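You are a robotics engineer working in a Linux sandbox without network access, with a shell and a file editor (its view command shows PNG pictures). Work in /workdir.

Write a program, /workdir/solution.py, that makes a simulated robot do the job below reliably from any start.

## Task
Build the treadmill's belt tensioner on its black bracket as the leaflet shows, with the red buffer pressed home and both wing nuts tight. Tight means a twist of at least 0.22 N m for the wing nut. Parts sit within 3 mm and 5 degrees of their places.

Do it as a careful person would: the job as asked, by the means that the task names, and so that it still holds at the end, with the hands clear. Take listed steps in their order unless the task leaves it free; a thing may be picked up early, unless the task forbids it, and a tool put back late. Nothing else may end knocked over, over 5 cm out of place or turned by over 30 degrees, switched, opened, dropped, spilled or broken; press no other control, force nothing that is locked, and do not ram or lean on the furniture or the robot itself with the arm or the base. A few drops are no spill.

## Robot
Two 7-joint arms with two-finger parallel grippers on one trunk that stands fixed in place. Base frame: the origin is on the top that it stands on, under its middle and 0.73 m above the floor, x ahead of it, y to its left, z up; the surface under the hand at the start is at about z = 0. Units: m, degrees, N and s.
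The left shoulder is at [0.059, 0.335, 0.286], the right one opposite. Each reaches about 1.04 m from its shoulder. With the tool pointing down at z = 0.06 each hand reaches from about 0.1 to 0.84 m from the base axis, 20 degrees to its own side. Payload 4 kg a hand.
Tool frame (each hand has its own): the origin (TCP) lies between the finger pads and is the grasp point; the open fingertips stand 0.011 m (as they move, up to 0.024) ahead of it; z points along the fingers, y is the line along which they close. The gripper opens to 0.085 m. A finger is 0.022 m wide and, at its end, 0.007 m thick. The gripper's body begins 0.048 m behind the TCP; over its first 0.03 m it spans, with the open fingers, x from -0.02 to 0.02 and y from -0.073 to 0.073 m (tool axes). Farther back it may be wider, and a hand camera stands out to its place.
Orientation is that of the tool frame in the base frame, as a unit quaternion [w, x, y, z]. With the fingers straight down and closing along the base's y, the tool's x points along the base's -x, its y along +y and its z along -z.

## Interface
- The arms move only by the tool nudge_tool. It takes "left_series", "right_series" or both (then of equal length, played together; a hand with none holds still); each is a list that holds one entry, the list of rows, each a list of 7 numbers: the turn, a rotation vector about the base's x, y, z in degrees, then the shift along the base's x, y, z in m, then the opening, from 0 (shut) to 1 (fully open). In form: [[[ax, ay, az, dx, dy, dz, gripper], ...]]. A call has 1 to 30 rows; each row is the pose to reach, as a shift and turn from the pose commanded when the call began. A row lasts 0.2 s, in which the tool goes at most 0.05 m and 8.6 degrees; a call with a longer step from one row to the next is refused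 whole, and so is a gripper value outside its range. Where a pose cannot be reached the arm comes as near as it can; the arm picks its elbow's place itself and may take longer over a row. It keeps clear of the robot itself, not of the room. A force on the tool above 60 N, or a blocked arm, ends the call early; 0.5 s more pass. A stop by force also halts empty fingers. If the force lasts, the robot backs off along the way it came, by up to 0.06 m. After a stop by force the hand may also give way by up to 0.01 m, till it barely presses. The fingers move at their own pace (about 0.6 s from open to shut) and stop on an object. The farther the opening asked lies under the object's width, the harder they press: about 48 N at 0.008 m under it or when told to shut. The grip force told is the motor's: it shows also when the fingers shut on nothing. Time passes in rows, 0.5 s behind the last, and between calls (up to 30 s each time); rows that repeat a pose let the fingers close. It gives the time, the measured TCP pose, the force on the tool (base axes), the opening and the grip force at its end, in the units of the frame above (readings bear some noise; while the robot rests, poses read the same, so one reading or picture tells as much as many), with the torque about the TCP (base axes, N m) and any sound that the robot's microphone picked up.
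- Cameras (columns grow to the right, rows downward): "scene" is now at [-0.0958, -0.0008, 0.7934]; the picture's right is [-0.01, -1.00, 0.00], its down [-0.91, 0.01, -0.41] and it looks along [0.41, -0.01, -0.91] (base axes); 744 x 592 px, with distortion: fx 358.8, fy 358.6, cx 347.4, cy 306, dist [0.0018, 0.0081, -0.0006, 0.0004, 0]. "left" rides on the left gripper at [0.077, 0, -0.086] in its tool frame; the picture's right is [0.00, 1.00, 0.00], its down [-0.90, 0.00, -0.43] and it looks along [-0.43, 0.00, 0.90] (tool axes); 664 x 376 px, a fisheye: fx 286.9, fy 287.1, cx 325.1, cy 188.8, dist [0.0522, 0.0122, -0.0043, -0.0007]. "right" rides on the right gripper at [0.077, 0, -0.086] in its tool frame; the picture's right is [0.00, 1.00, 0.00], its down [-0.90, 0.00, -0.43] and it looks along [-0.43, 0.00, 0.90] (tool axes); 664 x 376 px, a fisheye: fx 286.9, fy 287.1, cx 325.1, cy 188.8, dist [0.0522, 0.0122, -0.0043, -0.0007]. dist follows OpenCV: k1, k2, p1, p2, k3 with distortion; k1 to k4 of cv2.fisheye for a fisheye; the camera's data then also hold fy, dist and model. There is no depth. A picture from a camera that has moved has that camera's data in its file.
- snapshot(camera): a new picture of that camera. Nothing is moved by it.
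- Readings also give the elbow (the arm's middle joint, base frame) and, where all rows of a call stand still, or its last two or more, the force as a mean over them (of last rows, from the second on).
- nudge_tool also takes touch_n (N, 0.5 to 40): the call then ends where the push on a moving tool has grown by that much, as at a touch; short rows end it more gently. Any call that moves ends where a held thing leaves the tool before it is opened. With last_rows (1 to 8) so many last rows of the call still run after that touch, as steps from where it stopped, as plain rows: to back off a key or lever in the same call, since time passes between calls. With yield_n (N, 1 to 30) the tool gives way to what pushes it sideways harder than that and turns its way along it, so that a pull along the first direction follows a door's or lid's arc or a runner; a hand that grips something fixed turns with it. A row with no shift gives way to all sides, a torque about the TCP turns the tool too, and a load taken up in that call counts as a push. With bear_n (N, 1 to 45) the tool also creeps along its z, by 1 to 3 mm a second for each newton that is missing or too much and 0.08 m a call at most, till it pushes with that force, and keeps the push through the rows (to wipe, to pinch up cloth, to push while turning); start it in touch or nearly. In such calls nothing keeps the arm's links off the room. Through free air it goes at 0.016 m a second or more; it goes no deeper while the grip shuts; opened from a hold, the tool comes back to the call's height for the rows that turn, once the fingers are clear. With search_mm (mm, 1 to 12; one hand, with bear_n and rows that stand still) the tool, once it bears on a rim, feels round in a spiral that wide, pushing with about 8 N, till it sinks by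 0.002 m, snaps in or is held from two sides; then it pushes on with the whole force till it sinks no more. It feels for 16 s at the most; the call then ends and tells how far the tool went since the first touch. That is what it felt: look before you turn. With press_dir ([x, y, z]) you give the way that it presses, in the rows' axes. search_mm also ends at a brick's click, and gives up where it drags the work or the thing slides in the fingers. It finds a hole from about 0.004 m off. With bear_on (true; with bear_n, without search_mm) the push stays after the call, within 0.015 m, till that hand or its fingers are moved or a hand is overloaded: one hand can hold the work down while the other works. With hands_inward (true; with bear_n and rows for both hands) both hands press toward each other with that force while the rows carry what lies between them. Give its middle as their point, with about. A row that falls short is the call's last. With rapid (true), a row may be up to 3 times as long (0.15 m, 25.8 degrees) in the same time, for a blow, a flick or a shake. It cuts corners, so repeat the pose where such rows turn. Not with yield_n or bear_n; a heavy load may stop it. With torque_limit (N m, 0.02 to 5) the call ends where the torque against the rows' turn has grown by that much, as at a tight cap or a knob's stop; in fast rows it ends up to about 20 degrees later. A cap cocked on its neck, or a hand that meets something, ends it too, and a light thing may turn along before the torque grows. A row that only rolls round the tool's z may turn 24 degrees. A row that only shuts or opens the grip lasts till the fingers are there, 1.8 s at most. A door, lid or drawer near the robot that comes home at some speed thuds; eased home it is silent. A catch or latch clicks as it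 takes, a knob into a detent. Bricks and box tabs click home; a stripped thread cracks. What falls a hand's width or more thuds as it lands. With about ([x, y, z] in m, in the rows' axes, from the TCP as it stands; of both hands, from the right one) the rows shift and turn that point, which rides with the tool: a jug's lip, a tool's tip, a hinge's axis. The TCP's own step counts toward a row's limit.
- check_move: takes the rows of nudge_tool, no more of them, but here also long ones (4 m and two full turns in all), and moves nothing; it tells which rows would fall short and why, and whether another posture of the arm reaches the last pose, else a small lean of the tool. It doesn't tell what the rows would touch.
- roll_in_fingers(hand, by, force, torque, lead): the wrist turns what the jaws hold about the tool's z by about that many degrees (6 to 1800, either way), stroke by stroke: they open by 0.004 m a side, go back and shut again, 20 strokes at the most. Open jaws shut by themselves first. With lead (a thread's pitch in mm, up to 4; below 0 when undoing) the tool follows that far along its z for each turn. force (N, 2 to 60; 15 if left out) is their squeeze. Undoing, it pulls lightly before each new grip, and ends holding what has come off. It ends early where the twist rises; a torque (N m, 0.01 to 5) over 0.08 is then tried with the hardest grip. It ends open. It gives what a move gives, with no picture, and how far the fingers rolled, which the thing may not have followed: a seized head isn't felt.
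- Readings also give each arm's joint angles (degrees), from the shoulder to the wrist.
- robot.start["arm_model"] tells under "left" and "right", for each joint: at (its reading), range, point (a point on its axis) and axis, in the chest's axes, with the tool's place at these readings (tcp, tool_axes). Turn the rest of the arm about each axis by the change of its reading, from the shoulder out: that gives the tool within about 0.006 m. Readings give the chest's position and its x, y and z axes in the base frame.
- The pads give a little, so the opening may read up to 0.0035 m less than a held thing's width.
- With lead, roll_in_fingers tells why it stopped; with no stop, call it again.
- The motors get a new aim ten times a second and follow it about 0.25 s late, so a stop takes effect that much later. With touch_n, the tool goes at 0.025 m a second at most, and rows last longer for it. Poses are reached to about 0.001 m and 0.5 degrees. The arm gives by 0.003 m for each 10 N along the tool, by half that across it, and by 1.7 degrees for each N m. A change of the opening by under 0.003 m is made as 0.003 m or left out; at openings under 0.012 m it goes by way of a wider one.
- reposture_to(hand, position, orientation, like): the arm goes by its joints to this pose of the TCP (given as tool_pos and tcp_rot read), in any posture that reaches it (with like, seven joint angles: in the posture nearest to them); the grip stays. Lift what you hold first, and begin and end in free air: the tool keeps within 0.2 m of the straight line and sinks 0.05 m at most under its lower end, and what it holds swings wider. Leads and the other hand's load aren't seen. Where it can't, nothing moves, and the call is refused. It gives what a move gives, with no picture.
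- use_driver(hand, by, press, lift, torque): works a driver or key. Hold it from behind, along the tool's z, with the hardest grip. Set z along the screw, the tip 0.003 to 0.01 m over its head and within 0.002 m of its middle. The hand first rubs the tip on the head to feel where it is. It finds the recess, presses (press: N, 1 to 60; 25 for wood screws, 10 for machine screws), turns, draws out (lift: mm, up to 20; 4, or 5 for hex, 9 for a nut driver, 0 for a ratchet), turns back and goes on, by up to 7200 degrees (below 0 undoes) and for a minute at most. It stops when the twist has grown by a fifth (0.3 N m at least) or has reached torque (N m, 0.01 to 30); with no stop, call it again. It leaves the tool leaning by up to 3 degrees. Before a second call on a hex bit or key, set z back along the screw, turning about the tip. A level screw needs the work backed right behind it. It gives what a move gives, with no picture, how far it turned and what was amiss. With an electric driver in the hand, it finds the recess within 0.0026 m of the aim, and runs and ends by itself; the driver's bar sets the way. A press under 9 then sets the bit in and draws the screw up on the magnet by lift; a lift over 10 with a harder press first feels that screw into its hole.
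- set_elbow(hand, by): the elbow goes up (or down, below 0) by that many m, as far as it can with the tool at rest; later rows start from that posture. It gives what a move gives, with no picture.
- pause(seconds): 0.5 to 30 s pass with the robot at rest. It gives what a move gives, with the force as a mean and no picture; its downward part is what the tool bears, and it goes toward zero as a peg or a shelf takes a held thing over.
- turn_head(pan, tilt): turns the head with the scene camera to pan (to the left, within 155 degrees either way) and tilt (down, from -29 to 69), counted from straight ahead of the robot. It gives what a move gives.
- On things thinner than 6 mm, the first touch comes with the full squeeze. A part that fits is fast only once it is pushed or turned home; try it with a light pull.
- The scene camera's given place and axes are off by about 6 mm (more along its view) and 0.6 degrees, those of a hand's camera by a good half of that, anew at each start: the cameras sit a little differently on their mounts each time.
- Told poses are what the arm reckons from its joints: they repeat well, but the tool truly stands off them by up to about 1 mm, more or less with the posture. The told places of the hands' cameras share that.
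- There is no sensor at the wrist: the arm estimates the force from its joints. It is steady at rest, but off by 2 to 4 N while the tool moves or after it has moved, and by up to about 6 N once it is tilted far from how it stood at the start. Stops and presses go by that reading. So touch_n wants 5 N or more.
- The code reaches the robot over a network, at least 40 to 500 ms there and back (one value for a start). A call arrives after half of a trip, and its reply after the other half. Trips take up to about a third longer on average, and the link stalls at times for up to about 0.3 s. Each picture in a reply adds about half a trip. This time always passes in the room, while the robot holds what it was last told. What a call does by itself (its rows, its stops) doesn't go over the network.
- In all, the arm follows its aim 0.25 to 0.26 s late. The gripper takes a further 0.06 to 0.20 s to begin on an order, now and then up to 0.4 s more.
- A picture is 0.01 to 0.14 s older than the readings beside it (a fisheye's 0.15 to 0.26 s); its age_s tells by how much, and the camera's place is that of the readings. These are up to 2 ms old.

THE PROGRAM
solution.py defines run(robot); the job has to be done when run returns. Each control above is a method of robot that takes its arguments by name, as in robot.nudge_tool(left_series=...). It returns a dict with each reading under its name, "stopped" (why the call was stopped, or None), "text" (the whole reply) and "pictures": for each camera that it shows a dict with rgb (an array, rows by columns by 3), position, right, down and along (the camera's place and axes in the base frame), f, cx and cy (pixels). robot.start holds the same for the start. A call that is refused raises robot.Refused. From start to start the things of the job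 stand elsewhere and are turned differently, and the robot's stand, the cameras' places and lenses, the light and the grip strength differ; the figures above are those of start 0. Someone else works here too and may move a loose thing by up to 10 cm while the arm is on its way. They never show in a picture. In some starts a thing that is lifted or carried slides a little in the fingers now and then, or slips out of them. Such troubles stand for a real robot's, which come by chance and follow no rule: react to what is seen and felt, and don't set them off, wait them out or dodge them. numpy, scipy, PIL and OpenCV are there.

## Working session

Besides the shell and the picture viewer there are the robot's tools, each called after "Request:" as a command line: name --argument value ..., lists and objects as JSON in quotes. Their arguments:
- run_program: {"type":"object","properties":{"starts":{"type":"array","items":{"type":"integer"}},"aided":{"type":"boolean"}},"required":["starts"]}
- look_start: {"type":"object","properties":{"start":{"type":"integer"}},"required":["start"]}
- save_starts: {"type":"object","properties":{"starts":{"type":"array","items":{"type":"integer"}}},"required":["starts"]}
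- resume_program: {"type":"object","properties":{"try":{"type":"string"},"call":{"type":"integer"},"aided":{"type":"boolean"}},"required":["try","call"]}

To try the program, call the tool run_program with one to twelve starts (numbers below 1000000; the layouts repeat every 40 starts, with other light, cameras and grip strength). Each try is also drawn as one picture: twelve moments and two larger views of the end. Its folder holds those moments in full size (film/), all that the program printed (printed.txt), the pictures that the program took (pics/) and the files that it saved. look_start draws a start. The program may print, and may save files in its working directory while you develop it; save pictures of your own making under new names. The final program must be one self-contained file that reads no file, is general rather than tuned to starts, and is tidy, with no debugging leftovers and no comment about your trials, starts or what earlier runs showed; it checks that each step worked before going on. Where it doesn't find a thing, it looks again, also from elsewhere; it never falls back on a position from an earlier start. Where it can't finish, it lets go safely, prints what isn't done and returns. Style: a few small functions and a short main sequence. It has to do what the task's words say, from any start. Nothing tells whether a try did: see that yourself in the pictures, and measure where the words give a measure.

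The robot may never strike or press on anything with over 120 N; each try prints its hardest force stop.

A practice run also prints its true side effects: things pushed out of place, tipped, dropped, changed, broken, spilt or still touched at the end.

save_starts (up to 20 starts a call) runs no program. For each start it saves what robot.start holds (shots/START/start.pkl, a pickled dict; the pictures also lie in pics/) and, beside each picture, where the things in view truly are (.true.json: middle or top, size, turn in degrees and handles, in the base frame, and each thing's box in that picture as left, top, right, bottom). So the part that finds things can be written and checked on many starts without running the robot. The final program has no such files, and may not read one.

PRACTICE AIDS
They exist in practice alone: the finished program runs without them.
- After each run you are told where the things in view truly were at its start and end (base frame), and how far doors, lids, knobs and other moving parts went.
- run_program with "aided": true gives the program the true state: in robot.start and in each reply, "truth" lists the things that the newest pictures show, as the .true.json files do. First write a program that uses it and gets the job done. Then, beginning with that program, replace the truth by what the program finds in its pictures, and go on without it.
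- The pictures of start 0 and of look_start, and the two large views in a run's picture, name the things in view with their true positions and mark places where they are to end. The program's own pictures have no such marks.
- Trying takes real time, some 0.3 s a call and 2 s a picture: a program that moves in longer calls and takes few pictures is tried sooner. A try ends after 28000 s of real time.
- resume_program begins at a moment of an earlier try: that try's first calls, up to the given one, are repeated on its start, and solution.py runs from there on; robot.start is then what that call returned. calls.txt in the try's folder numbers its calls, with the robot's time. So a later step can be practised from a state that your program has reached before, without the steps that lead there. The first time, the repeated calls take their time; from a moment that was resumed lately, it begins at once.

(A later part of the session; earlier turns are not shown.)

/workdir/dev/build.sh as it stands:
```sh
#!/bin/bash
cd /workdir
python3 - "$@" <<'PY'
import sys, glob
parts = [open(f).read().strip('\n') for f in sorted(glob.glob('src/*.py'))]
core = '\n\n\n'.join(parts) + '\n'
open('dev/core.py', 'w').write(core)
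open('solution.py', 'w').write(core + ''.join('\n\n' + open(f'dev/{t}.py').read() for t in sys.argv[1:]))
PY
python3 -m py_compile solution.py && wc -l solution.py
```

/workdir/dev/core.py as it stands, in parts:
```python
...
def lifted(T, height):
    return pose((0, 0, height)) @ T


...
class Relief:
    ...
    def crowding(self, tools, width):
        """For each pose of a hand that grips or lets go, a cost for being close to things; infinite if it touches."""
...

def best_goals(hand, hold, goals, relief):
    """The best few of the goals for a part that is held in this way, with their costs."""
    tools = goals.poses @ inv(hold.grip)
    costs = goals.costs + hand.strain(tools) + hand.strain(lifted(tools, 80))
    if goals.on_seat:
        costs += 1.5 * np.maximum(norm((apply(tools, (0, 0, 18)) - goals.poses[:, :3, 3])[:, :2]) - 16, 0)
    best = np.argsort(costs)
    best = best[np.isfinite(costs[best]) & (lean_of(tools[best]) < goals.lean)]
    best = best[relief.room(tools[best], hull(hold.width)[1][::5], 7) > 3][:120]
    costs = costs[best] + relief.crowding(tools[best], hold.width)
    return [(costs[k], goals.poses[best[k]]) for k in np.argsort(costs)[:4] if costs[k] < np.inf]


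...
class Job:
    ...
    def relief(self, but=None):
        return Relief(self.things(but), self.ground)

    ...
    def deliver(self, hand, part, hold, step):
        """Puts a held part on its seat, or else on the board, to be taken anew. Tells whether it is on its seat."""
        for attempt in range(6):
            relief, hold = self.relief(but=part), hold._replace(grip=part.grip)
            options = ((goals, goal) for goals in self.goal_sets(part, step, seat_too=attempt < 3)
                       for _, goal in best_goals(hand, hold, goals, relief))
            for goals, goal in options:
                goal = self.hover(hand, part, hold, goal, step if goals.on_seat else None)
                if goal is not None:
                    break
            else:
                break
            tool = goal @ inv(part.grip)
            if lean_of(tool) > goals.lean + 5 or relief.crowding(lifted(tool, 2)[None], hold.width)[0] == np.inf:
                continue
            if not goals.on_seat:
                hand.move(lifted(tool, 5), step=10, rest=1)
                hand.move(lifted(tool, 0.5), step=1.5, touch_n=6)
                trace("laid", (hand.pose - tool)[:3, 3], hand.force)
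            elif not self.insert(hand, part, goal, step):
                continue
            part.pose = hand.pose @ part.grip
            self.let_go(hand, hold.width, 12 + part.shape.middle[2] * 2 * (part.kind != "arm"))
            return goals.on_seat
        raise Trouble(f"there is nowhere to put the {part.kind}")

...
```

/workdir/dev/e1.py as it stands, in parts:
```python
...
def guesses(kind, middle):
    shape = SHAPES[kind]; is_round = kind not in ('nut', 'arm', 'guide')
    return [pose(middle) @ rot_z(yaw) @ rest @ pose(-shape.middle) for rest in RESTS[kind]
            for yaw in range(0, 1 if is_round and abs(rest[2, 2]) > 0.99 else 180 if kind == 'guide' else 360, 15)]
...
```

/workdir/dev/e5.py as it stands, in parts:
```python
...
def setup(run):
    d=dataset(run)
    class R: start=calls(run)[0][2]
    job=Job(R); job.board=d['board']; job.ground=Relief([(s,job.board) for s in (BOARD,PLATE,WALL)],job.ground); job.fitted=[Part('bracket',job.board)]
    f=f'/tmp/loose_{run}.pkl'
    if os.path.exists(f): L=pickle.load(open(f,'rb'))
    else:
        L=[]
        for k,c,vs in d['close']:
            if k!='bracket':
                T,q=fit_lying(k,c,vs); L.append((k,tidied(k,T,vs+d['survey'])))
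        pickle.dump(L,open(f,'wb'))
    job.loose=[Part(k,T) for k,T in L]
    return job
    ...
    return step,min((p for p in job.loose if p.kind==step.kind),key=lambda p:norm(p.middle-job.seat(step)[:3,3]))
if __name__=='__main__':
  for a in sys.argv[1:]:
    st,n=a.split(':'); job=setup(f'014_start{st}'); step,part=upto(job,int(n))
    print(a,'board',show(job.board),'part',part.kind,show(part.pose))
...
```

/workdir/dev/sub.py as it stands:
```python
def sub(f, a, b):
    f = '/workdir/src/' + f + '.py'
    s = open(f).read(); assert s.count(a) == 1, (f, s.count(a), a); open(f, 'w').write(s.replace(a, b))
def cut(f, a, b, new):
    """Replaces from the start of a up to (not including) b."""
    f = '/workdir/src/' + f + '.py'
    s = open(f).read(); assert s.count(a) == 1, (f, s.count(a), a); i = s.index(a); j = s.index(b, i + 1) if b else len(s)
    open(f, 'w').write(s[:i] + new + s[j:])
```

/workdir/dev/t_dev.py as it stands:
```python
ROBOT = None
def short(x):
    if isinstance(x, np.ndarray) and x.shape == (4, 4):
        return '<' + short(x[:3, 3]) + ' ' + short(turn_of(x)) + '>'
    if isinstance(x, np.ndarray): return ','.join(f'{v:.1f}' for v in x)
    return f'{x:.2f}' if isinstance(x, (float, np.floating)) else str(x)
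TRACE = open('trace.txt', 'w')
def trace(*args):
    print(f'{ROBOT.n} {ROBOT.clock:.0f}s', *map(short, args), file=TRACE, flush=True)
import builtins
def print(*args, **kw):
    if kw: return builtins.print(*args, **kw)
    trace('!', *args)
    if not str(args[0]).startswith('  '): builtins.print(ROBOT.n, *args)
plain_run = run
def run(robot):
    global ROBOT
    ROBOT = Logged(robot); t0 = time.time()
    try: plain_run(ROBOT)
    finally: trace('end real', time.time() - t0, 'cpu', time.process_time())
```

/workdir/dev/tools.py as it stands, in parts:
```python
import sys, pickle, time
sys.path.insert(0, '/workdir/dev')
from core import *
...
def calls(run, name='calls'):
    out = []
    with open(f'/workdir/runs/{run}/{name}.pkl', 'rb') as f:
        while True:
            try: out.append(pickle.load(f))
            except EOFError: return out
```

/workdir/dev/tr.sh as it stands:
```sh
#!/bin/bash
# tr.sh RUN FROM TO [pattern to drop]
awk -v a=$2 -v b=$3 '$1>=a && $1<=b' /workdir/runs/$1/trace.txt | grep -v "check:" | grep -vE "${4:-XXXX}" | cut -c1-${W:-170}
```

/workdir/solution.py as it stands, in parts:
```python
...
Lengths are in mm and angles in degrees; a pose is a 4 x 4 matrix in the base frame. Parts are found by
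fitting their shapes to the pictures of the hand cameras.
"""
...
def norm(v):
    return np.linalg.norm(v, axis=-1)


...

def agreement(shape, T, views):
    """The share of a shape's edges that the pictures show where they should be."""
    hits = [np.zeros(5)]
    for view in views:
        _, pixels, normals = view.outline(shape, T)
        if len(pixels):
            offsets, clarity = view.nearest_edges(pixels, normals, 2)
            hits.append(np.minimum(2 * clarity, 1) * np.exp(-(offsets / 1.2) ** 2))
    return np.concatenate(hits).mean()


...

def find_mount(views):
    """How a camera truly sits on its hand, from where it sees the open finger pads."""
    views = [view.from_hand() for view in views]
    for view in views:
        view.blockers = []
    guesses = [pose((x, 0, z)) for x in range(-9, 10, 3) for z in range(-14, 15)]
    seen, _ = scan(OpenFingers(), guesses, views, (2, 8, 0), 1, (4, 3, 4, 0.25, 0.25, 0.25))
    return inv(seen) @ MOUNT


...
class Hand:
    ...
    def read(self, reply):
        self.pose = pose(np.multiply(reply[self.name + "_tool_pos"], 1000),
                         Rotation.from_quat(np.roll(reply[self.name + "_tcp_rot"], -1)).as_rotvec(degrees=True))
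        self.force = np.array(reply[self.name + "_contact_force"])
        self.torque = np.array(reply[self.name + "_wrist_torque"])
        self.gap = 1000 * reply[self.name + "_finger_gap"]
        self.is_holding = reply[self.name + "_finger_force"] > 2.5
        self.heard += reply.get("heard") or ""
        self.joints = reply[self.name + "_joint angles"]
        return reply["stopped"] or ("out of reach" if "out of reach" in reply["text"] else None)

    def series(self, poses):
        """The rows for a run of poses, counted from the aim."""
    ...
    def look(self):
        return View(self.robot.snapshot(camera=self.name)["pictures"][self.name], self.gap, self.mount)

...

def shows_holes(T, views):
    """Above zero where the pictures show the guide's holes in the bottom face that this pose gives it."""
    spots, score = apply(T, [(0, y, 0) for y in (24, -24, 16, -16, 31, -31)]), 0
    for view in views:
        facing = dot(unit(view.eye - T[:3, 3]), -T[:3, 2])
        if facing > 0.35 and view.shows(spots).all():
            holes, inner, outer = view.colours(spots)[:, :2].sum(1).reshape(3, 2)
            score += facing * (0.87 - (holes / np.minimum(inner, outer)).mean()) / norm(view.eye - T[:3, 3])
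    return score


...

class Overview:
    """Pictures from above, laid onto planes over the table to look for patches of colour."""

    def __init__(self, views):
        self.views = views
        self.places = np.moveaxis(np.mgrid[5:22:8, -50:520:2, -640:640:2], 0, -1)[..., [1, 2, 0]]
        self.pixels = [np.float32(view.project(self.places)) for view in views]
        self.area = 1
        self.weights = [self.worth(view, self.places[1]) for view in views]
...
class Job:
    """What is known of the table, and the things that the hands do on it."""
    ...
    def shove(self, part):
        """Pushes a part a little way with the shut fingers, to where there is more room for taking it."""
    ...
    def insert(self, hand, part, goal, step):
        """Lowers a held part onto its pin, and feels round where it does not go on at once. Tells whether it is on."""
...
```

```bash
cd /workdir && python3 - <<'EOF'
s=open('/workdir/dev/t_log.py').read()
s=s.replace("def trace(*args):\n","TRACES = open('trace.pkl', 'wb')\ndef trace(*args, **more):\n    pickle.dump((ROBOT.n, args, more), TRACES); TRACES.flush()\n")
open('/workdir/dev/t_log.py','w').write(s)
EOF
grep -n "def trace" dev/t_log.py dev/t_dev.py; python3 - <<'EOF'
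s=open('/workdir/dev/t_dev.py').read()
s=s.replace("def trace(*args):\n","TRACES = open('trace.pkl', 'wb')\ndef trace(*args, **more):\n    pickle.dump((ROBOT.n, [a if isinstance(a, (str, float, int, np.ndarray, np.floating)) else str(a) for a in args], more), TRACES); TRACES.flush()\n")
s=s.replace("    if not str(args[0]).startswith('  '): builtins.print(ROBOT.n, *args)","    if not str(args[0]).startswith('  ') and SAID.count(args) < 2: builtins.print(ROBOT.n, *args)\n    SAID.append(args)")
s=s.replace("import builtins","import builtins, traceback\nSAID = []")
s=s.replace("    finally:","    except Exception as e: print('CRASH', repr(e)); traceback.print_exc(file=TRACE)\n    finally:")
s+='''
plain_fetch = Job.fetch
def fetch(self, step):
    trace('fetch', step.kind, board=self.board, loose=[(p.kind, p.pose) for p in self.loose], fitted=[(p.kind, p.pose) for p in self.fitted])
    return plain_fetch(self, step)
Job.fetch = fetch
'''
open('/workdir/dev/t_dev.py','w').write(s)
EOF
cat > dev/smoke.py <<'EOF'
"""Runs solution.py against a crude stand-in robot with vision stubbed out, to catch slips in the code."""
import sys, os, pickle, numpy as np
sys.path.insert(0, '/workdir/dev'); os.makedirs('/tmp/smoke', exist_ok=True); os.chdir('/tmp/smoke')
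from tools import calls, Rotation
import e5
S = {'__name__': 'solution'}; exec(compile(open('/workdir/solution.py').read(), 'solution.py', 'exec'), S)
pose, inv = S['pose'], np.linalg.inv
run = '014_start' + (sys.argv[1] if len(sys.argv) > 1 else '63'); ref = e5.setup(run); C = calls(run)
pic = next(c[2]['pictures']['right'] for c in C if c[0] == 'snapshot' and c[1]['camera'] == 'right')
class Fake:
    class Refused(Exception): pass
    def __init__(self):
        self.start = C[0][2]; self.r = dict(self.start); self.strokes = 0
        self.T = {h: pose(np.multiply(self.r[h + '_tool_pos'], 1000), Rotation.from_quat(np.roll(self.r[h + '_tcp_rot'], -1)).as_rotvec(degrees=True)) for h in ('left', 'right')}
    def reply(self, stopped=None):
        for h, T in self.T.items():
            self.r[h + '_tool_pos'] = T[:3, 3] / 1000; self.r[h + '_tcp_rot'] = np.roll(Rotation.from_matrix(T[:3, :3]).as_quat(), 1)
        return dict(self.r, stopped=stopped, text='', heard='snap')
    def nudge_tool(self, touch_n=None, torque_limit=None, **series):
        (key, (rows,)), = series.items(); h = key[:-7]; rows = np.array(rows); assert 1 <= len(rows) <= 30 and (0 <= rows[:, 6]).all() and (rows[:, 6] <= 1).all()
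        full = np.vstack([np.zeros(7), rows]); assert np.linalg.norm(np.diff(full[:, 3:6], axis=0), axis=1).max() <= .05
        R = Rotation.from_rotvec(full[:, :3], degrees=True); assert np.degrees((R[1:] * R[:-1].inv()).magnitude()).max() <= 8.6
        row, stopped, o = rows[-1], None, rows[-1][6] * 85.3
        if torque_limit:
            self.strokes += 1
            if self.strokes % 5 in (4, 0): row, stopped = rows[0], 'torque'
        self.T[h] = S['placed'](pose(turn=row[:3]) @ self.T[h], self.T[h][:3, 3] + 1000 * row[3:6])
        was = 1000 * self.r[h + '_finger_gap']
        if o < was - 9.5 or o > was: self.r[h + '_finger_gap'] = (16 if o == 0 and was > 40 else o + 8 if o < was and was - o < 24 else o) / 1000; self.r[h + '_finger_force'] = 30 * (o < was)
        return self.reply(stopped)
    def check_move(self, **k): return {'text': ''}
    def reposture_to(self, hand, position, orientation, like):
        self.T[hand] = pose(np.multiply(position, 1000), Rotation.from_quat(np.roll(orientation, -1)).as_rotvec(degrees=True)); return self.reply()
    def snapshot(self, camera):
        M = self.T[camera] @ S['MOUNT']
        return dict(self.reply(), pictures={camera: dict(pic, position=M[:3, 3] / 1000, right=M[:3, 0], down=M[:3, 1], along=M[:3, 2])})
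real = dict(S); Job = S['Job']; JOB = []
init = Job.__init__
def remember(self, robot): init(self, robot); JOB.append(self)
Job.__init__ = remember
def refine(shape, start, views, *a, **k): real['refine'](shape, start, views, *a[:1], widths=(2,)); return start
S['refine'] = refine; S['agreement'] = lambda *a: (real['agreement'](*a), 0.8)[1]; S['find_mount'] = lambda v: S['MOUNT'].copy()
S['scan'] = lambda shape, guesses, *a, **k: (S['lifted'](guesses[0], -5), 0.7)
def fit_lying(kind, middle, views, **k):
    T = min((p for p in JOB[0].loose if p.kind == kind), key=lambda p: np.linalg.norm(p.middle - middle)).pose
    return (pose((*T[:2, 3], 9), S['swing'](T[:3, 2], S['UP'])) @ S['placed'](T, (0, 0, 0)) if kind in ('nut', 'spacer') and .8 < T[2, 2] < .92 else T), 0.8
S['fit_lying'] = fit_lying; S['shows_holes'] = lambda T, v: 0
S['Overview'].find_board = lambda self: ref.board; S['Overview'].keep_to = lambda self, b: None
S['Overview'].find_parts = lambda self, *a: JOB[0].loose or [S['Part'](p.kind, p.pose) for p in ref.loose]
S['run'](Fake()); print('fitted', len(JOB[0].fitted) - 1)
if os.path.exists('trace.txt'): os.system('grep -A30 Traceback trace.txt | tail -8')
EOF
dev/build.sh t_log t_dev; time dev/py smoke.py 63
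```

```text
dev/t_dev.py:8:def trace(*args):
1482 solution.py
60 bush: the bush is not at home on its pin
115 bush: the bush is not at home on its pin
503 Not done: bush, buffer, arm, washer, nut, spacer, bearing, pulley, bearing, washer, nut, guide
fitted 0
real	0m23.840s
user	0m23.534s
sys	0m0.704s
```

```bash
cd /workdir && python3 - <<'EOF'
s=open('/workdir/dev/smoke.py').read()
s=s.replace("        self.T[h] = S['placed'](pose(turn=row[:3])","        if touch_n and sys._getframe(1).f_code.co_name != 'x' and any(f.name.startswith('press') for f in __import__('traceback').extract_stack()): row = row + [0, 0, 0, 0, 0, (2 + touch_n / 2) / 1000, 0]; stopped = 'line'\n        self.T[h] = S['placed'](pose(turn=row[:3])")
open('/workdir/dev/smoke.py','w').write(s)
EOF
time dev/py smoke.py 63
```

```text
76 buffer: the fingers did not get hold of the buffer
89 buffer: the fingers did not get hold of the buffer
182 Not done: buffer, arm, washer, nut, spacer, bearing, pulley, bearing, washer, nut, guide
fitted 1
real	0m13.628s
user	0m13.609s
sys	0m0.427s
```

```bash
cd /workdir && sed -i 's/else o + 8 if/else o + 6 if/' dev/smoke.py; time dev/py smoke.py 63
```

```text
321 pulley: the fingers did not get hold of the pulley
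334 pulley: the fingers did not get hold of the pulley
427 Not done: pulley, bearing, washer, nut, guide
fitted 7
real	0m31.371s
user	0m30.836s
sys	0m0.950s
```

```bash
cd /workdir && sed -i "s/o + 6 if o < was and was - o < 24 else o/o + 6 if o < was and any(f.name == 'grip' for f in __import__('traceback').extract_stack()) else o/" dev/smoke.py; time dev/py smoke.py 63
```

```text
508 Not done: bearing, washer, nut, guide
fitted 8
real	0m36.969s
user	0m35.634s
sys	0m1.701s
```

```bash
cd /workdir && tail -22 /tmp/smoke/trace.txt | cut -c1-150
```

```text
459 0s down 0.0,0.0,-0.5 0.0,0.0,0.0
460 0s grip 27.00 0.0,0.0,0.0 True 0.0,0.0,-0.5
464 0s held bearing <-0.0,0.0,0.0 0.0,0.0,-0.0> 0.80 <5.6,3.2,7.3 20.0,-34.6,0.0> 0.70
466 0s laid 0.0,0.0,0.5 0.0,0.0,0.0
468 0s fetch bearing
473 0s inspect right bearing <380.1,195.0,9.5 0.0,0.0,-150.7> <380.1,195.0,9.5 0.0,0.0,-150.7> 0.80
475 0s plan right 22.10 30 lean 0.00 then 0.00 <250.0,210.0,72.5 0.0,0.0,45.0>
476 0s before grip 0.0,0.0,0.0 0.80
478 0s down 0.0,0.0,-0.5 0.0,0.0,0.0
479 0s grip 27.00 0.0,0.0,0.0 True 0.0,0.0,-0.5
483 0s held bearing <-0.0,0.0,0.0 0.0,0.0,0.0> 0.80 <-5.6,-3.2,7.3 -20.0,34.6,0.0> 0.70
485 0s laid 0.0,0.0,0.5 0.0,0.0,0.0
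487 0s fetch bearing
492 0s inspect right bearing <379.9,195.0,9.5 -0.0,0.0,29.3> <379.9,195.0,9.5 -0.0,0.0,29.3> 0.80
494 0s plan right 22.09 30 lean 0.00 then 0.00 <250.0,210.0,72.5 -0.0,-0.0,-135.0>
495 0s before grip 0.0,0.0,0.0 0.80
497 0s down 0.0,0.0,-0.5 0.0,0.0,0.0
498 0s grip 27.00 0.0,0.0,0.0 True 0.0,0.0,-0.5
502 0s held bearing <0.0,0.0,0.0 0.0,-0.0,0.0> 0.80 <5.6,3.2,7.3 20.0,-34.6,-0.0> 0.70
504 0s laid 0.0,0.0,0.5 0.0,0.0,0.0
508 0s ! Not done: bearing, washer, nut, guide
508 0s end real 36.30 cpu 37.24
```

```bash
cd /workdir && cat > /tmp/p5.py <<'EOF'
import sys; sys.path.insert(0,'/workdir/dev')
from sub import *
sub('i_plan','costs = costs[best] + relief.crowding(tools[best], hold.width)','costs = costs[best] + relief.crowding(lifted(tools[best], slack), hold.width)')
sub('i_plan','def best_goals(hand, hold, goals, relief):','def best_goals(hand, hold, goals, relief, slack=0):')
sub('j_job','for _, goal in best_goals(hand, hold, goals, relief))','for _, goal in best_goals(hand, hold, goals, relief, 2 * (part.kind == "bearing") or 0.8))')
sub('j_job','relief.crowding(lifted(tool, 2)[None]','relief.crowding(lifted(tool, 3)[None]')
EOF
python3 /tmp/p5.py; dev/build.sh t_log t_dev; time dev/py smoke.py 63; dev/py smoke.py 77
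```

```text
1482 solution.py
fitted 12
157 nut: there is nowhere to put the nut
200 nut: there is nowhere to put the nut
506 Not done: nut, spacer, bearing, pulley, bearing, washer, nut, guide
fitted 4
real	0m30.845s
user	0m29.958s
sys	0m1.221s
```

```bash
cd /workdir && awk '$1>=140 && $1<=160' /tmp/smoke/trace.txt | cut -c1-170
```

```text
143 0s !    STOP 143 nudge_tool line
143 0s press 9 0.00 0.0,0.0,0.0 13.00 snapsnapsnapsnapsnapsnapsnapsnapsnapsnap
145 0s FITTED washer
145 0s fetch nut
150 0s inspect left nut <458.1,-72.3,17.0 45.9,97.1,97.1> <458.1,-72.3,17.0 45.9,97.1,97.1> 0.80
152 0s plan left 125.90 39 lean 0.00 then 0.00 <385.0,-153.7,17.0 29.6,-110.4,-110.4>
153 0s before grip 0.0,0.0,0.0 0.80
155 0s down 0.0,-0.0,-2.2 0.0,0.0,0.0
156 0s grip 36.00 0.0,0.0,0.0 True 0.0,-0.0,-2.2
157 0s ! nut: there is nowhere to put the nut
```

```bash
cd /workdir && cat > /tmp/p5.py <<'EOF'
import sys; sys.path.insert(0,'/workdir/dev')
from sub import *
sub('j_job','relief, 2 * (part.kind == "bearing") or 0.8))','relief, slack=2.2))')
sub('j_job','relief.crowding(lifted(tool, 3)[None]','relief.crowding(lifted(tool, 3.5)[None]')
EOF
python3 /tmp/p5.py; dev/build.sh t_log t_dev; export OMP_NUM_THREADS=1; dev/py smoke.py 77; dev/py smoke.py 54
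```

```text
1482 solution.py
fitted 12
fitted 12
```

Request:
run_program --starts '[42,50,51,54,63,75]' --aided true

```text
start 42: the program ran to its end; ended at 1393 s after 773 calls; force stops 0; side effects: none; picture: runs/019_start42/film.png
truly, at the start (base frame, m): pivot bush middle [0.122, 0.01, 0.011], turned -103.0 degrees; swing arm middle [0.302, 0.349, 0.046], turned -144.0 degrees; thick washer middle [0.38, 0.2, 0.019], turned -90.0 degrees; axle spacer middle [0.243, -0.11, 0.015], turned -101.0 degrees; ball bearing middle [0.22, -0.17, 0.022], turned -90.0 degrees; idler pulley middle [0.099, -0.138, 0.014], turned 43.0 degrees; ball bearing middle [0.385, -0.17, 0.022], turned -90.0 degrees; thick washer middle [0.38, -0.095, 0.019], turned -90.0 degrees; belt guide middle [0.133, -0.242, 0.009], turned 35.0 degrees; stop buffer middle [0.171, 0.284, 0.016], turned -107.0 degrees; wing nut middle [0.37, 0.095, 0.019], turned -90.0 degrees; wing nut middle [0.419, -0.023, 0.017], turned 178.0 degrees; peg tin middle [0.61, -0.16, 0.02], turned -90.0 degrees; peg middle [0.59, -0.25, 0.008], turned -6.0 degrees; tensioner leaflet middle [0.6, 0.25, 0.133], turned -90.0 degrees; tensioner parts board middle [0.335, 0.05, 0.011], turned -90.0 degrees
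truly, at the end (base frame, m): pivot bush middle [0.233, 0.096, 0.032], turned -124.0 degrees; swing arm middle [0.236, 0.049, 0.068], turned -90.0 degrees; thick washer middle [0.234, 0.097, 0.045], turned -111.0 degrees; idler pulley middle [0.236, 0.002, 0.07], turned 74.0 degrees; ball bearing middle [0.237, 0.002, 0.079], turned -86.0 degrees; thick washer middle [0.237, 0.003, 0.086], turned -86.0 degrees; belt guide middle [0.133, -0.242, 0.009], turned 35.0 degrees; stop buffer middle [0.234, 0.046, 0.034], turned 24.0 degrees; wing nut middle [0.235, 0.097, 0.057], turned -80.0 degrees; wing nut middle [0.237, 0.003, 0.099], turned 121.0 degrees; serviette middle [0.09, -0.723, 0.017], its own corners [[0.093, -0.654, 0.003], [0.021, -0.71, 0.001], [0.07, -0.859, 0.001], [0.17, -0.72, 0.001]], 34% lying open; teal t-shirt middle [0.532, -0.628, 0.022], its own corners (two of the hem, then the upper outer ends) [[0.574, -0.648, 0.001], [0.539, -0.614, 0.022], [0.616, -0.695, 0.003], [0.564, -0.554, 0.001]], the middle of its top edge [0.432, -0.706, 0.004], 24% lying open
436 nut: the fingers did not get hold of the nut
555 nut: the wing nut does not get tight
569 nut: the left hand was stopped on its way
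606 nut: the nut is no longer where it was
637 nut: the nut is no longer where it was
773 Not done: nut, guide

start 50: the program ran to its end; ended at 621 s after 370 calls; force stops 0; side effects: none; picture: runs/019_start50/film.png
truly, at the start (base frame, m): pivot bush middle [0.108, 0.058, 0.011], turned -82.0 degrees; swing arm middle [0.227, 0.22, 0.05], turned -54.0 degrees; thick washer middle [0.33, 0.15, 0.019], turned -90.0 degrees; axle spacer middle [0.118, -0.02, 0.006], turned -161.0 degrees; ball bearing middle [0.17, -0.22, 0.022], turned -90.0 degrees; idler pulley middle [0.249, -0.187, 0.023], turned 113.0 degrees; ball bearing middle [0.335, -0.22, 0.022], turned -90.0 degrees; thick washer middle [0.33, -0.145, 0.019], turned -90.0 degrees; belt guide middle [0.023, -0.202, 0.031], turned -168.0 degrees; stop buffer middle [0.135, 0.252, 0.021], turned -45.0 degrees; wing nut middle [0.352, 0.093, 0.017], turned -164.0 degrees; wing nut middle [0.343, -0.095, 0.017], turned -36.0 degrees; tensioner leaflet middle [0.55, 0.2, 0.133], turned -90.0 degrees; peg tin middle [0.56, -0.21, 0.02], turned -90.0 degrees; tensioner parts board middle [0.285, 0.0, 0.011], turned -90.0 degrees; peg middle [0.54, -0.3, 0.008], turned -6.0 degrees
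truly, at the end (base frame, m): pivot bush middle [0.2, 0.055, 0.028], turned -144.0 degrees; swing arm middle [0.2, 0.008, 0.062], turned -89.0 degrees; thick washer middle [0.199, 0.056, 0.041], turned -81.0 degrees; axle spacer middle [0.118, -0.02, 0.006], turned -161.0 degrees; ball bearing middle [0.17, -0.22, 0.022], turned -90.0 degrees; idler pulley middle [0.249, -0.187, 0.023], turned 113.0 degrees; ball bearing middle [0.335, -0.22, 0.022], turned -90.0 degrees; thick washer middle [0.33, -0.145, 0.019], turned -90.0 degrees; belt guide middle [0.023, -0.202, 0.031], turned -168.0 degrees; stop buffer middle [0.2, 0.005, 0.029], turned 47.0 degrees; wing nut middle [0.356, 0.083, 0.016], turned -157.0 degrees; wing nut middle [0.354, -0.065, 0.019], turned -41.0 degrees; teal t-shirt middle [0.482, -0.678, 0.022], its own corners (two of the hem, then the upper outer ends) [[0.524, -0.698, 0.001], [0.489, -0.664, 0.022], [0.566, -0.745, 0.003], [0.514, -0.604, 0.001]], the middle of its top edge [0.382, -0.756, 0.004], 24% lying open; serviette middle [0.04, -0.773, 0.017], its own corners [[0.043, -0.704, 0.003], [-0.029, -0.76, 0.001], [0.02, -0.909, 0.001], [0.12, -0.77, 0.001]], 34% lying open
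222 nut: the fingers did not get hold of the nut
235 nut: the fingers did not get hold of the nut
253 nut: the nut is no longer where it was
288 nut: the nut is no longer where it was
370 Not done: nut, spacer, bearing, pulley, bearing, washer, nut, guide

start 51: the program ran to its end; ended at 1592 s after 1001 calls; force stops 0; side effects: none; picture: runs/019_start51/film.png
truly, at the start (base frame, m): pivot bush middle [0.165, 0.171, 0.015], turned -2.0 degrees; swing arm middle [0.3, 0.262, 0.054], turned -90.0 degrees; thick washer middle [0.38, 0.2, 0.019], turned -90.0 degrees; axle spacer middle [0.154, 0.106, 0.006], turned -2.0 degrees; ball bearing middle [0.22, -0.17, 0.022], turned -90.0 degrees; idler pulley middle [0.152, -0.052, 0.018], turned -180.0 degrees; ball bearing middle [0.385, -0.17, 0.022], turned -90.0 degrees; thick washer middle [0.38, -0.095, 0.019], turned -90.0 degrees; belt guide middle [0.317, -0.186, 0.04], turned 6.0 degrees; stop buffer middle [0.151, 0.279, 0.012], turned -12.0 degrees; wing nut middle [0.351, 0.269, 0.017], turned 53.0 degrees; wing nut middle [0.338, -0.008, 0.017], turned 176.0 degrees; tensioner parts board middle [0.335, 0.05, 0.011], turned -90.0 degrees; tensioner bracket middle [0.25, 0.05, 0.035], turned -90.0 degrees; tensioner leaflet middle [0.604, 0.241, 0.133], turned -91.0 degrees; peg tin middle [0.61, -0.16, 0.02], turned -90.0 degrees
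truly, at the end (base frame, m): pivot bush middle [0.251, 0.101, 0.029], turned 5.0 degrees; swing arm middle [0.251, 0.054, 0.065], turned -90.0 degrees; thick washer middle [0.252, 0.101, 0.042], turned -97.0 degrees; axle spacer middle [0.251, 0.006, 0.047], turned 36.0 degrees; ball bearing middle [0.251, 0.007, 0.077], turned -75.0 degrees; idler pulley middle [0.152, -0.052, 0.018], turned -179.0 degrees; ball bearing middle [0.248, 0.073, 0.044], turned -8.0 degrees; thick washer middle [0.38, -0.095, 0.019], turned -90.0 degrees; belt guide middle [0.317, -0.186, 0.04], turned 6.0 degrees; stop buffer middle [0.251, 0.05, 0.032], turned 45.0 degrees; wing nut middle [0.35, 0.267, 0.017], turned 53.0 degrees; wing nut middle [0.252, 0.101, 0.054], turned 116.0 degrees; serviette middle [0.09, -0.723, 0.017], its own corners [[0.093, -0.654, 0.003], [0.021, -0.71, 0.001], [0.07, -0.859, 0.001], [0.17, -0.72, 0.001]], 34% lying open; teal t-shirt middle [0.532, -0.628, 0.022], its own corners (two of the hem, then the upper outer ends) [[0.574, -0.648, 0.001], [0.539, -0.614, 0.022], [0.616, -0.695, 0.003], [0.564, -0.554, 0.001]], the middle of its top edge [0.432, -0.706, 0.004], 24% lying open
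46 bush: the right hand was stopped on its way
231 nut: the nut could not be taken as it lay
244 nut: the fingers did not get hold of the nut
249 nut: the nut is no longer where it was
453 bearing: the bearing is not at home on its pin
893 bearing: the left hand was stopped on its way
921 bearing: no bearing is to be seen
956 bearing: the bearing is no longer where it was
989 bearing: the bearing could not be taken as it lay
994 bearing: the bearing could not be taken as it lay
1001 Not done: bearing, pulley, bearing, washer, nut, guide

start 54: the program ran to its end; ended at 809 s after 470 calls; force stops 0; side effects: none; picture: runs/019_start54/film.png
truly, at the start (base frame, m): pivot bush middle [0.178, 0.223, 0.017], turned -159.0 degrees; swing arm middle [0.31, 0.155, 0.054], turned -170.0 degrees; thick washer middle [0.38, 0.05, 0.019], turned -90.0 degrees; axle spacer middle [0.163, -0.017, 0.008], turned 91.0 degrees; ball bearing middle [0.22, -0.32, 0.022], turned -90.0 degrees; idler pulley middle [0.292, -0.3, 0.023], turned 135.0 degrees; ball bearing middle [0.385, -0.32, 0.022], turned -90.0 degrees; thick washer middle [0.38, -0.245, 0.019], turned -90.0 degrees; belt guide middle [0.208, -0.451, 0.009], turned -121.0 degrees; stop buffer middle [0.155, 0.063, 0.012], turned 51.0 degrees; wing nut middle [0.325, -0.076, 0.017], turned 70.0 degrees; wing nut middle [0.447, -0.316, 0.017], turned -127.0 degrees; tensioner leaflet middle [0.6, 0.1, 0.133], turned -90.0 degrees; tensioner parts board middle [0.335, -0.1, 0.011], turned -90.0 degrees; tensioner bracket middle [0.25, -0.1, 0.035], turned -90.0 degrees; peg tin middle [0.61, -0.31, 0.02], turned -90.0 degrees
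truly, at the end (base frame, m): swing arm middle [0.251, -0.092, 0.062], turned -90.0 degrees; thick washer middle [0.25, -0.044, 0.041], turned 113.0 degrees; axle spacer middle [0.163, -0.017, 0.008], turned 91.0 degrees; ball bearing middle [0.22, -0.32, 0.022], turned -90.0 degrees; idler pulley middle [0.292, -0.3, 0.023], turned 135.0 degrees; ball bearing middle [0.385, -0.32, 0.022], turned -90.0 degrees; thick washer middle [0.38, -0.245, 0.019], turned -90.0 degrees; belt guide middle [0.208, -0.451, 0.009], turned -123.0 degrees; stop buffer middle [0.25, -0.095, 0.029], turned 22.0 degrees; wing nut middle [0.325, -0.074, 0.016], turned 74.0 degrees; wing nut middle [0.447, -0.316, 0.017], turned -127.0 degrees; teal t-shirt middle [0.532, -0.778, 0.022], its own corners (two of the hem, then the upper outer ends) [[0.574, -0.798, 0.001], [0.539, -0.764, 0.022], [0.616, -0.845, 0.003], [0.564, -0.704, 0.001]], the middle of its top edge [0.432, -0.856, 0.004], 24% lying open; serviette middle [0.09, -0.873, 0.017], its own corners [[0.093, -0.804, 0.003], [0.021, -0.86, 0.001], [0.07, -1.009, 0.001], [0.17, -0.87, 0.001]], 34% lying open
160 washer: the right hand was stopped on its way
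228 nut: the fingers did not get hold of the nut
233 nut: the nut is no longer where it was
266 nut: the nut is no longer where it was
470 Not done: nut, spacer, bearing, pulley, bearing, washer, nut, guide

start 63: the program ran to its end; ended at 813 s after 420 calls; force stops 0; side effects: none; picture: runs/019_start63/film.png
truly, at the start (base frame, m): pivot bush middle [0.235, 0.49, 0.02], turned 92.0 degrees; swing arm middle [0.125, 0.474, 0.042], turned 26.0 degrees; thick washer middle [0.38, 0.4, 0.019], turned -90.0 degrees; axle spacer middle [0.17, 0.266, 0.01], turned -2.0 degrees; ball bearing middle [0.22, 0.03, 0.022], turned -90.0 degrees; idler pulley middle [0.1, 0.197, 0.014], turned -105.0 degrees; ball bearing middle [0.385, 0.03, 0.022], turned -90.0 degrees; thick washer middle [0.38, 0.105, 0.019], turned -90.0 degrees; belt guide middle [0.103, 0.035, 0.031], turned 9.0 degrees; stop buffer middle [0.291, 0.466, 0.021], turned 23.0 degrees; wing nut middle [0.344, 0.473, 0.017], turned 133.0 degrees; wing nut middle [0.459, 0.207, 0.017], turned -109.0 degrees; tensioner leaflet middle [0.6, 0.45, 0.133], turned -90.0 degrees; tensioner parts board middle [0.335, 0.25, 0.011], turned -90.0 degrees; tensioner bracket middle [0.25, 0.25, 0.035], turned -90.0 degrees; peg tin middle [0.61, 0.04, 0.02], turned -90.0 degrees
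truly, at the end (base frame, m): swing arm middle [0.25, 0.259, 0.062], turned -90.0 degrees; thick washer middle [0.25, 0.305, 0.041], turned -126.0 degrees; axle spacer middle [0.17, 0.266, 0.01], turned -1.0 degrees; ball bearing middle [0.22, 0.03, 0.022], turned -90.0 degrees; idler pulley middle [0.1, 0.197, 0.014], turned -105.0 degrees; ball bearing middle [0.385, 0.03, 0.022], turned -90.0 degrees; thick washer middle [0.38, 0.105, 0.019], turned -90.0 degrees; belt guide middle [0.103, 0.035, 0.031], turned 9.0 degrees; stop buffer middle [0.25, 0.256, 0.029], turned -52.0 degrees; wing nut middle [0.35, 0.459, 0.016], turned 145.0 degrees; wing nut middle [0.458, 0.205, 0.017], turned -109.0 degrees; serviette middle [0.09, -0.523, 0.017], its own corners [[0.093, -0.454, 0.003], [0.021, -0.51, 0.001], [0.07, -0.659, 0.001], [0.17, -0.52, 0.001]], 34% lying open
202 nut: the nut could not be taken as it lay
215 nut: the fingers did not get hold of the nut
220 nut: the nut is no longer where it was
255 nut: the nut is no longer where it was
420 Not done: nut, spacer, bearing, pulley, bearing, washer, nut, guide

start 75: the program ran to its end; ended at 1576 s after 848 calls; force stops 0; side effects: none; picture: runs/019_start75/film.png
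truly, at the start (base frame, m): pivot bush middle [0.194, 0.222, 0.02], turned -177.0 degrees; swing arm middle [0.3, 0.357, 0.046], turned 176.0 degrees; thick washer middle [0.38, 0.2, 0.019], turned -90.0 degrees; axle spacer middle [0.22, -0.105, 0.023], turned -90.0 degrees; ball bearing middle [0.22, -0.17, 0.022], turned -90.0 degrees; idler pulley middle [0.119, -0.061, 0.014], turned -82.0 degrees; ball bearing middle [0.385, -0.17, 0.022], turned -90.0 degrees; thick washer middle [0.38, -0.095, 0.019], turned -90.0 degrees; belt guide middle [0.336, -0.187, 0.04], turned -169.0 degrees; stop buffer middle [0.158, 0.147, 0.012], turned 88.0 degrees; wing nut middle [0.462, 0.065, 0.017], turned 4.0 degrees; wing nut middle [0.353, -0.264, 0.017], turned 167.0 degrees; tensioner leaflet middle [0.6, 0.25, 0.133], turned -90.0 degrees; peg tin middle [0.61, -0.16, 0.02], turned -90.0 degrees; tensioner parts board middle [0.335, 0.05, 0.011], turned -90.0 degrees; peg middle [0.59, -0.25, 0.008], turned -6.0 degrees
truly, at the end (base frame, m): pivot bush middle [0.252, 0.106, 0.028], turned 170.0 degrees; swing arm middle [0.25, 0.059, 0.062], turned -93.0 degrees; thick washer middle [0.251, 0.106, 0.041], turned -116.0 degrees; idler pulley middle [0.247, 0.011, 0.063], turned -57.0 degrees; ball bearing middle [0.247, 0.011, 0.073], turned -167.0 degrees; thick washer middle [0.247, 0.011, 0.079], turned -103.0 degrees; belt guide middle [0.336, -0.187, 0.04], turned -170.0 degrees; stop buffer middle [0.25, 0.056, 0.029], turned 65.0 degrees; wing nut middle [0.251, 0.106, 0.053], turned -72.0 degrees; wing nut middle [0.247, 0.011, 0.092], turned -123.0 degrees; serviette middle [0.09, -0.723, 0.017], its own corners [[0.093, -0.654, 0.003], [0.021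, -0.71, 0.001], [0.07, -0.859, 0.001], [0.17, -0.72, 0.001]], 34% lying open; teal t-shirt middle [0.532, -0.628, 0.022], its own corners (two of the hem, then the upper outer ends) [[0.574, -0.648, 0.001], [0.539, -0.614, 0.022], [0.616, -0.695, 0.003], [0.564, -0.554, 0.001]], the middle of its top edge [0.432, -0.706, 0.004], 24% lying open
663 nut: the wing nut does not get tight
668 nut: the nut is no longer where it was
701 nut: the nut is no longer where it was
727 nut: no nut is to be seen
755 nut: no nut is to be seen
848 Not done: nut, guide
```

```bash
cd /workdir
W=135 dev/tr.sh 019_start75 490 664 "opened|fetch" | awk '!/stroke/ || (++n%4==1) || /torque|twist|stopped/' | head -70
```

```text
492 881s press 9 7.66 1.4,0.0,2.3 13.90 
493 883s press 25 5.76 1.1,-1.3,2.4 13.90 
494 887s press 40 0.56 -0.2,0.2,4.5 13.90 
496 890s FITTED bearing
501 896s inspect left washer <381.1,-94.7,17.0 0.0,-0.0,102.9> <380.7,-93.8,17.0 -0.0,-0.0,42.9> 0.93
503 899s plan left 15.31 25 lean 0.00 then 0.01 <248.5,12.5,76.0 0.0,-0.0,-45.9>
504 899s before grip 1.0,-0.6,0.0 0.75
506 902s down -0.7,0.3,-1.0 -1.4,-1.8,1.1
507 904s grip 24.80 -1.5,-1.9,1.2 True -0.6,0.2,-0.6
514 911s held washer <0.1,-0.0,-0.1 -0.1,-0.5,-0.0> 0.80 <-3.9,1.1,-5.6 1.2,4.7,-0.0> 0.79
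514 911s base <0.9,0.4,0.2 -0.0,0.0,-0.1> 0.74
516 917s peck 0.0,0.0 -0.0,-0.2,0.6 0.0,-0.1,6.3 24.80
521 926s press 9 0.12 0.9,-1.5,2.9 12.40 
523 928s FITTED washer
530 943s inspect right nut <351.7,-274.0,17.0 13.6,120.5,120.5> <350.0,-272.8,17.0 -1.5,113.8,111.5> 0.63
532 950s plan right 118.72 39 lean 9.26 then 53.00 <400.3,51.1,12.6 -0.5,36.5,147.1>
533 950s before grip -0.9,0.7,-0.0 0.58
535 953s down -0.2,-0.7,-2.2 -1.6,0.5,1.6
536 955s grip 38.80 -2.1,0.3,5.9 True 0.3,-0.4,0.1
540 962s held nut <-0.0,-0.2,0.1 -0.1,0.2,-0.2> 0.69 <0.2,-1.8,-1.6 0.1,0.6,0.3> 0.72
542 966s laid -0.5,-0.9,1.2 -0.6,0.5,3.6
549 975s inspect right nut <399.9,50.2,13.8 -0.7,36.5,146.2> <399.3,49.5,9.0 0.0,0.0,-32.0> 0.71
551 981s plan right 27.62 16 lean 0.00 then 0.01 <248.8,11.7,88.2 0.0,-0.0,59.0>
552 981s before grip 0.1,-0.7,-0.0 0.67
554 985s down -0.6,-0.4,-0.1 -0.3,0.3,2.5
555 986s grip 16.00 -0.3,0.1,2.6 True -0.6,-0.4,-0.0
562 995s held nut <-0.6,0.1,0.0 -0.0,-0.7,0.1> 0.73 <-1.3,0.1,-1.8 -0.0,-4.7,0.2> 0.76
562 995s base <-0.6,0.2,0.3 -0.0,-0.0,0.0> 0.69
564 1000s peck 0.0,0.0 -0.2,-0.7,0.7 -1.0,0.0,4.1 16.00
569 1005s nut <1.0,-0.6,7.3 -0.1,0.0,150.2> 0.65
573 1014s stroke 92.34 87.66 16.00 -0.6,0.7,5.4 -0.1,-0.2,0.0 -0.6,-0.4,7.6 7.33 None
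589 1073s stroke 0.00 180.00 16.00 -3.0,0.6,4.6 0.1,-0.2,-0.1 -0.8,-0.1,5.0 5.15 None
605 1133s stroke 0.00 180.00 16.00 -2.2,-0.8,4.7 -0.1,-0.3,-0.2 -0.7,-0.4,2.9 2.65 None
621 1189s !    STOP 621 nudge_tool stopped in row 16 (right hand): the torque grew by the amount asked; the commanded pose is now the m
621 1189s stroke 0.00 119.15 15.10 -0.9,0.7,1.8 0.1,-0.2,-0.0 -1.0,-0.2,0.8 0.15 stopped in row 16 (right hand): the torque grew by the
624 1193s !    STOP 624 nudge_tool stopped in row 2 (right hand): the torque grew by the amount asked; the commanded pose is now the me
624 1193s stroke 119.15 0.98 14.80 -0.6,0.7,1.1 -0.1,-0.1,0.1 -1.6,-0.7,0.5 -0.27 stopped in row 2 (right hand): the torque grew by the
629 1199s nut <-1.0,-1.3,5.1 -0.0,-0.1,148.6> 0.69
633 1207s !    STOP 633 nudge_tool stopped in row 5 (right hand): the torque grew by the amount asked; the commanded pose is now the me
633 1207s stroke 93.92 24.87 14.80 -3.2,0.8,2.3 -0.2,-0.2,-0.1 -0.4,-0.4,5.2 5.09 stopped in row 5 (right hand): the torque grew by the
636 1211s !    STOP 636 nudge_tool stopped in row 2 (right hand): the torque grew by the amount asked; the commanded pose is now the me
636 1211s stroke 118.78 1.56 15.10 -3.1,-2.4,2.0 0.1,-0.4,0.5 -1.6,-0.4,4.9 5.01 stopped in row 2 (right hand): the torque grew by the 
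641 1218s nut <-0.9,-1.4,4.2 -0.0,-0.0,148.3> 0.68
645 1225s !    STOP 645 nudge_tool stopped in row 5 (right hand): the torque grew by the amount asked; the commanded pose is now the me
645 1225s stroke 94.21 25.30 15.10 -2.0,0.0,1.5 -0.4,-0.3,0.1 -0.5,-0.5,4.6 4.21 stopped in row 5 (right hand): the torque grew by the 
648 1229s !    STOP 648 nudge_tool stopped in row 2 (right hand): the torque grew by the amount asked; the commanded pose is now the me
648 1229s stroke 119.51 1.31 15.10 -2.4,-0.9,0.7 -0.1,-0.2,0.3 -1.5,-0.4,4.4 4.12 stopped in row 2 (right hand): the torque grew by the
653 1235s nut <-0.8,-1.1,4.4 0.0,-0.0,148.6> 0.68
657 1243s !    STOP 657 nudge_tool stopped in row 5 (right hand): the torque grew by the amount asked; the commanded pose is now the me
657 1243s stroke 93.93 24.52 14.80 -0.4,0.9,1.0 0.0,-0.0,-0.1 -0.1,0.1,4.6 4.41 stopped in row 5 (right hand): the torque grew by the a
660 1247s !    STOP 660 nudge_tool stopped in row 2 (right hand): the torque grew by the amount asked; the commanded pose is now the me
660 1247s stroke 118.45 0.94 14.80 -0.9,-0.3,0.5 -0.0,-0.2,0.3 -1.4,-0.5,4.5 4.33 stopped in row 2 (right hand): the torque grew by the
663 1251s ! nut: the wing nut does not get tight
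```

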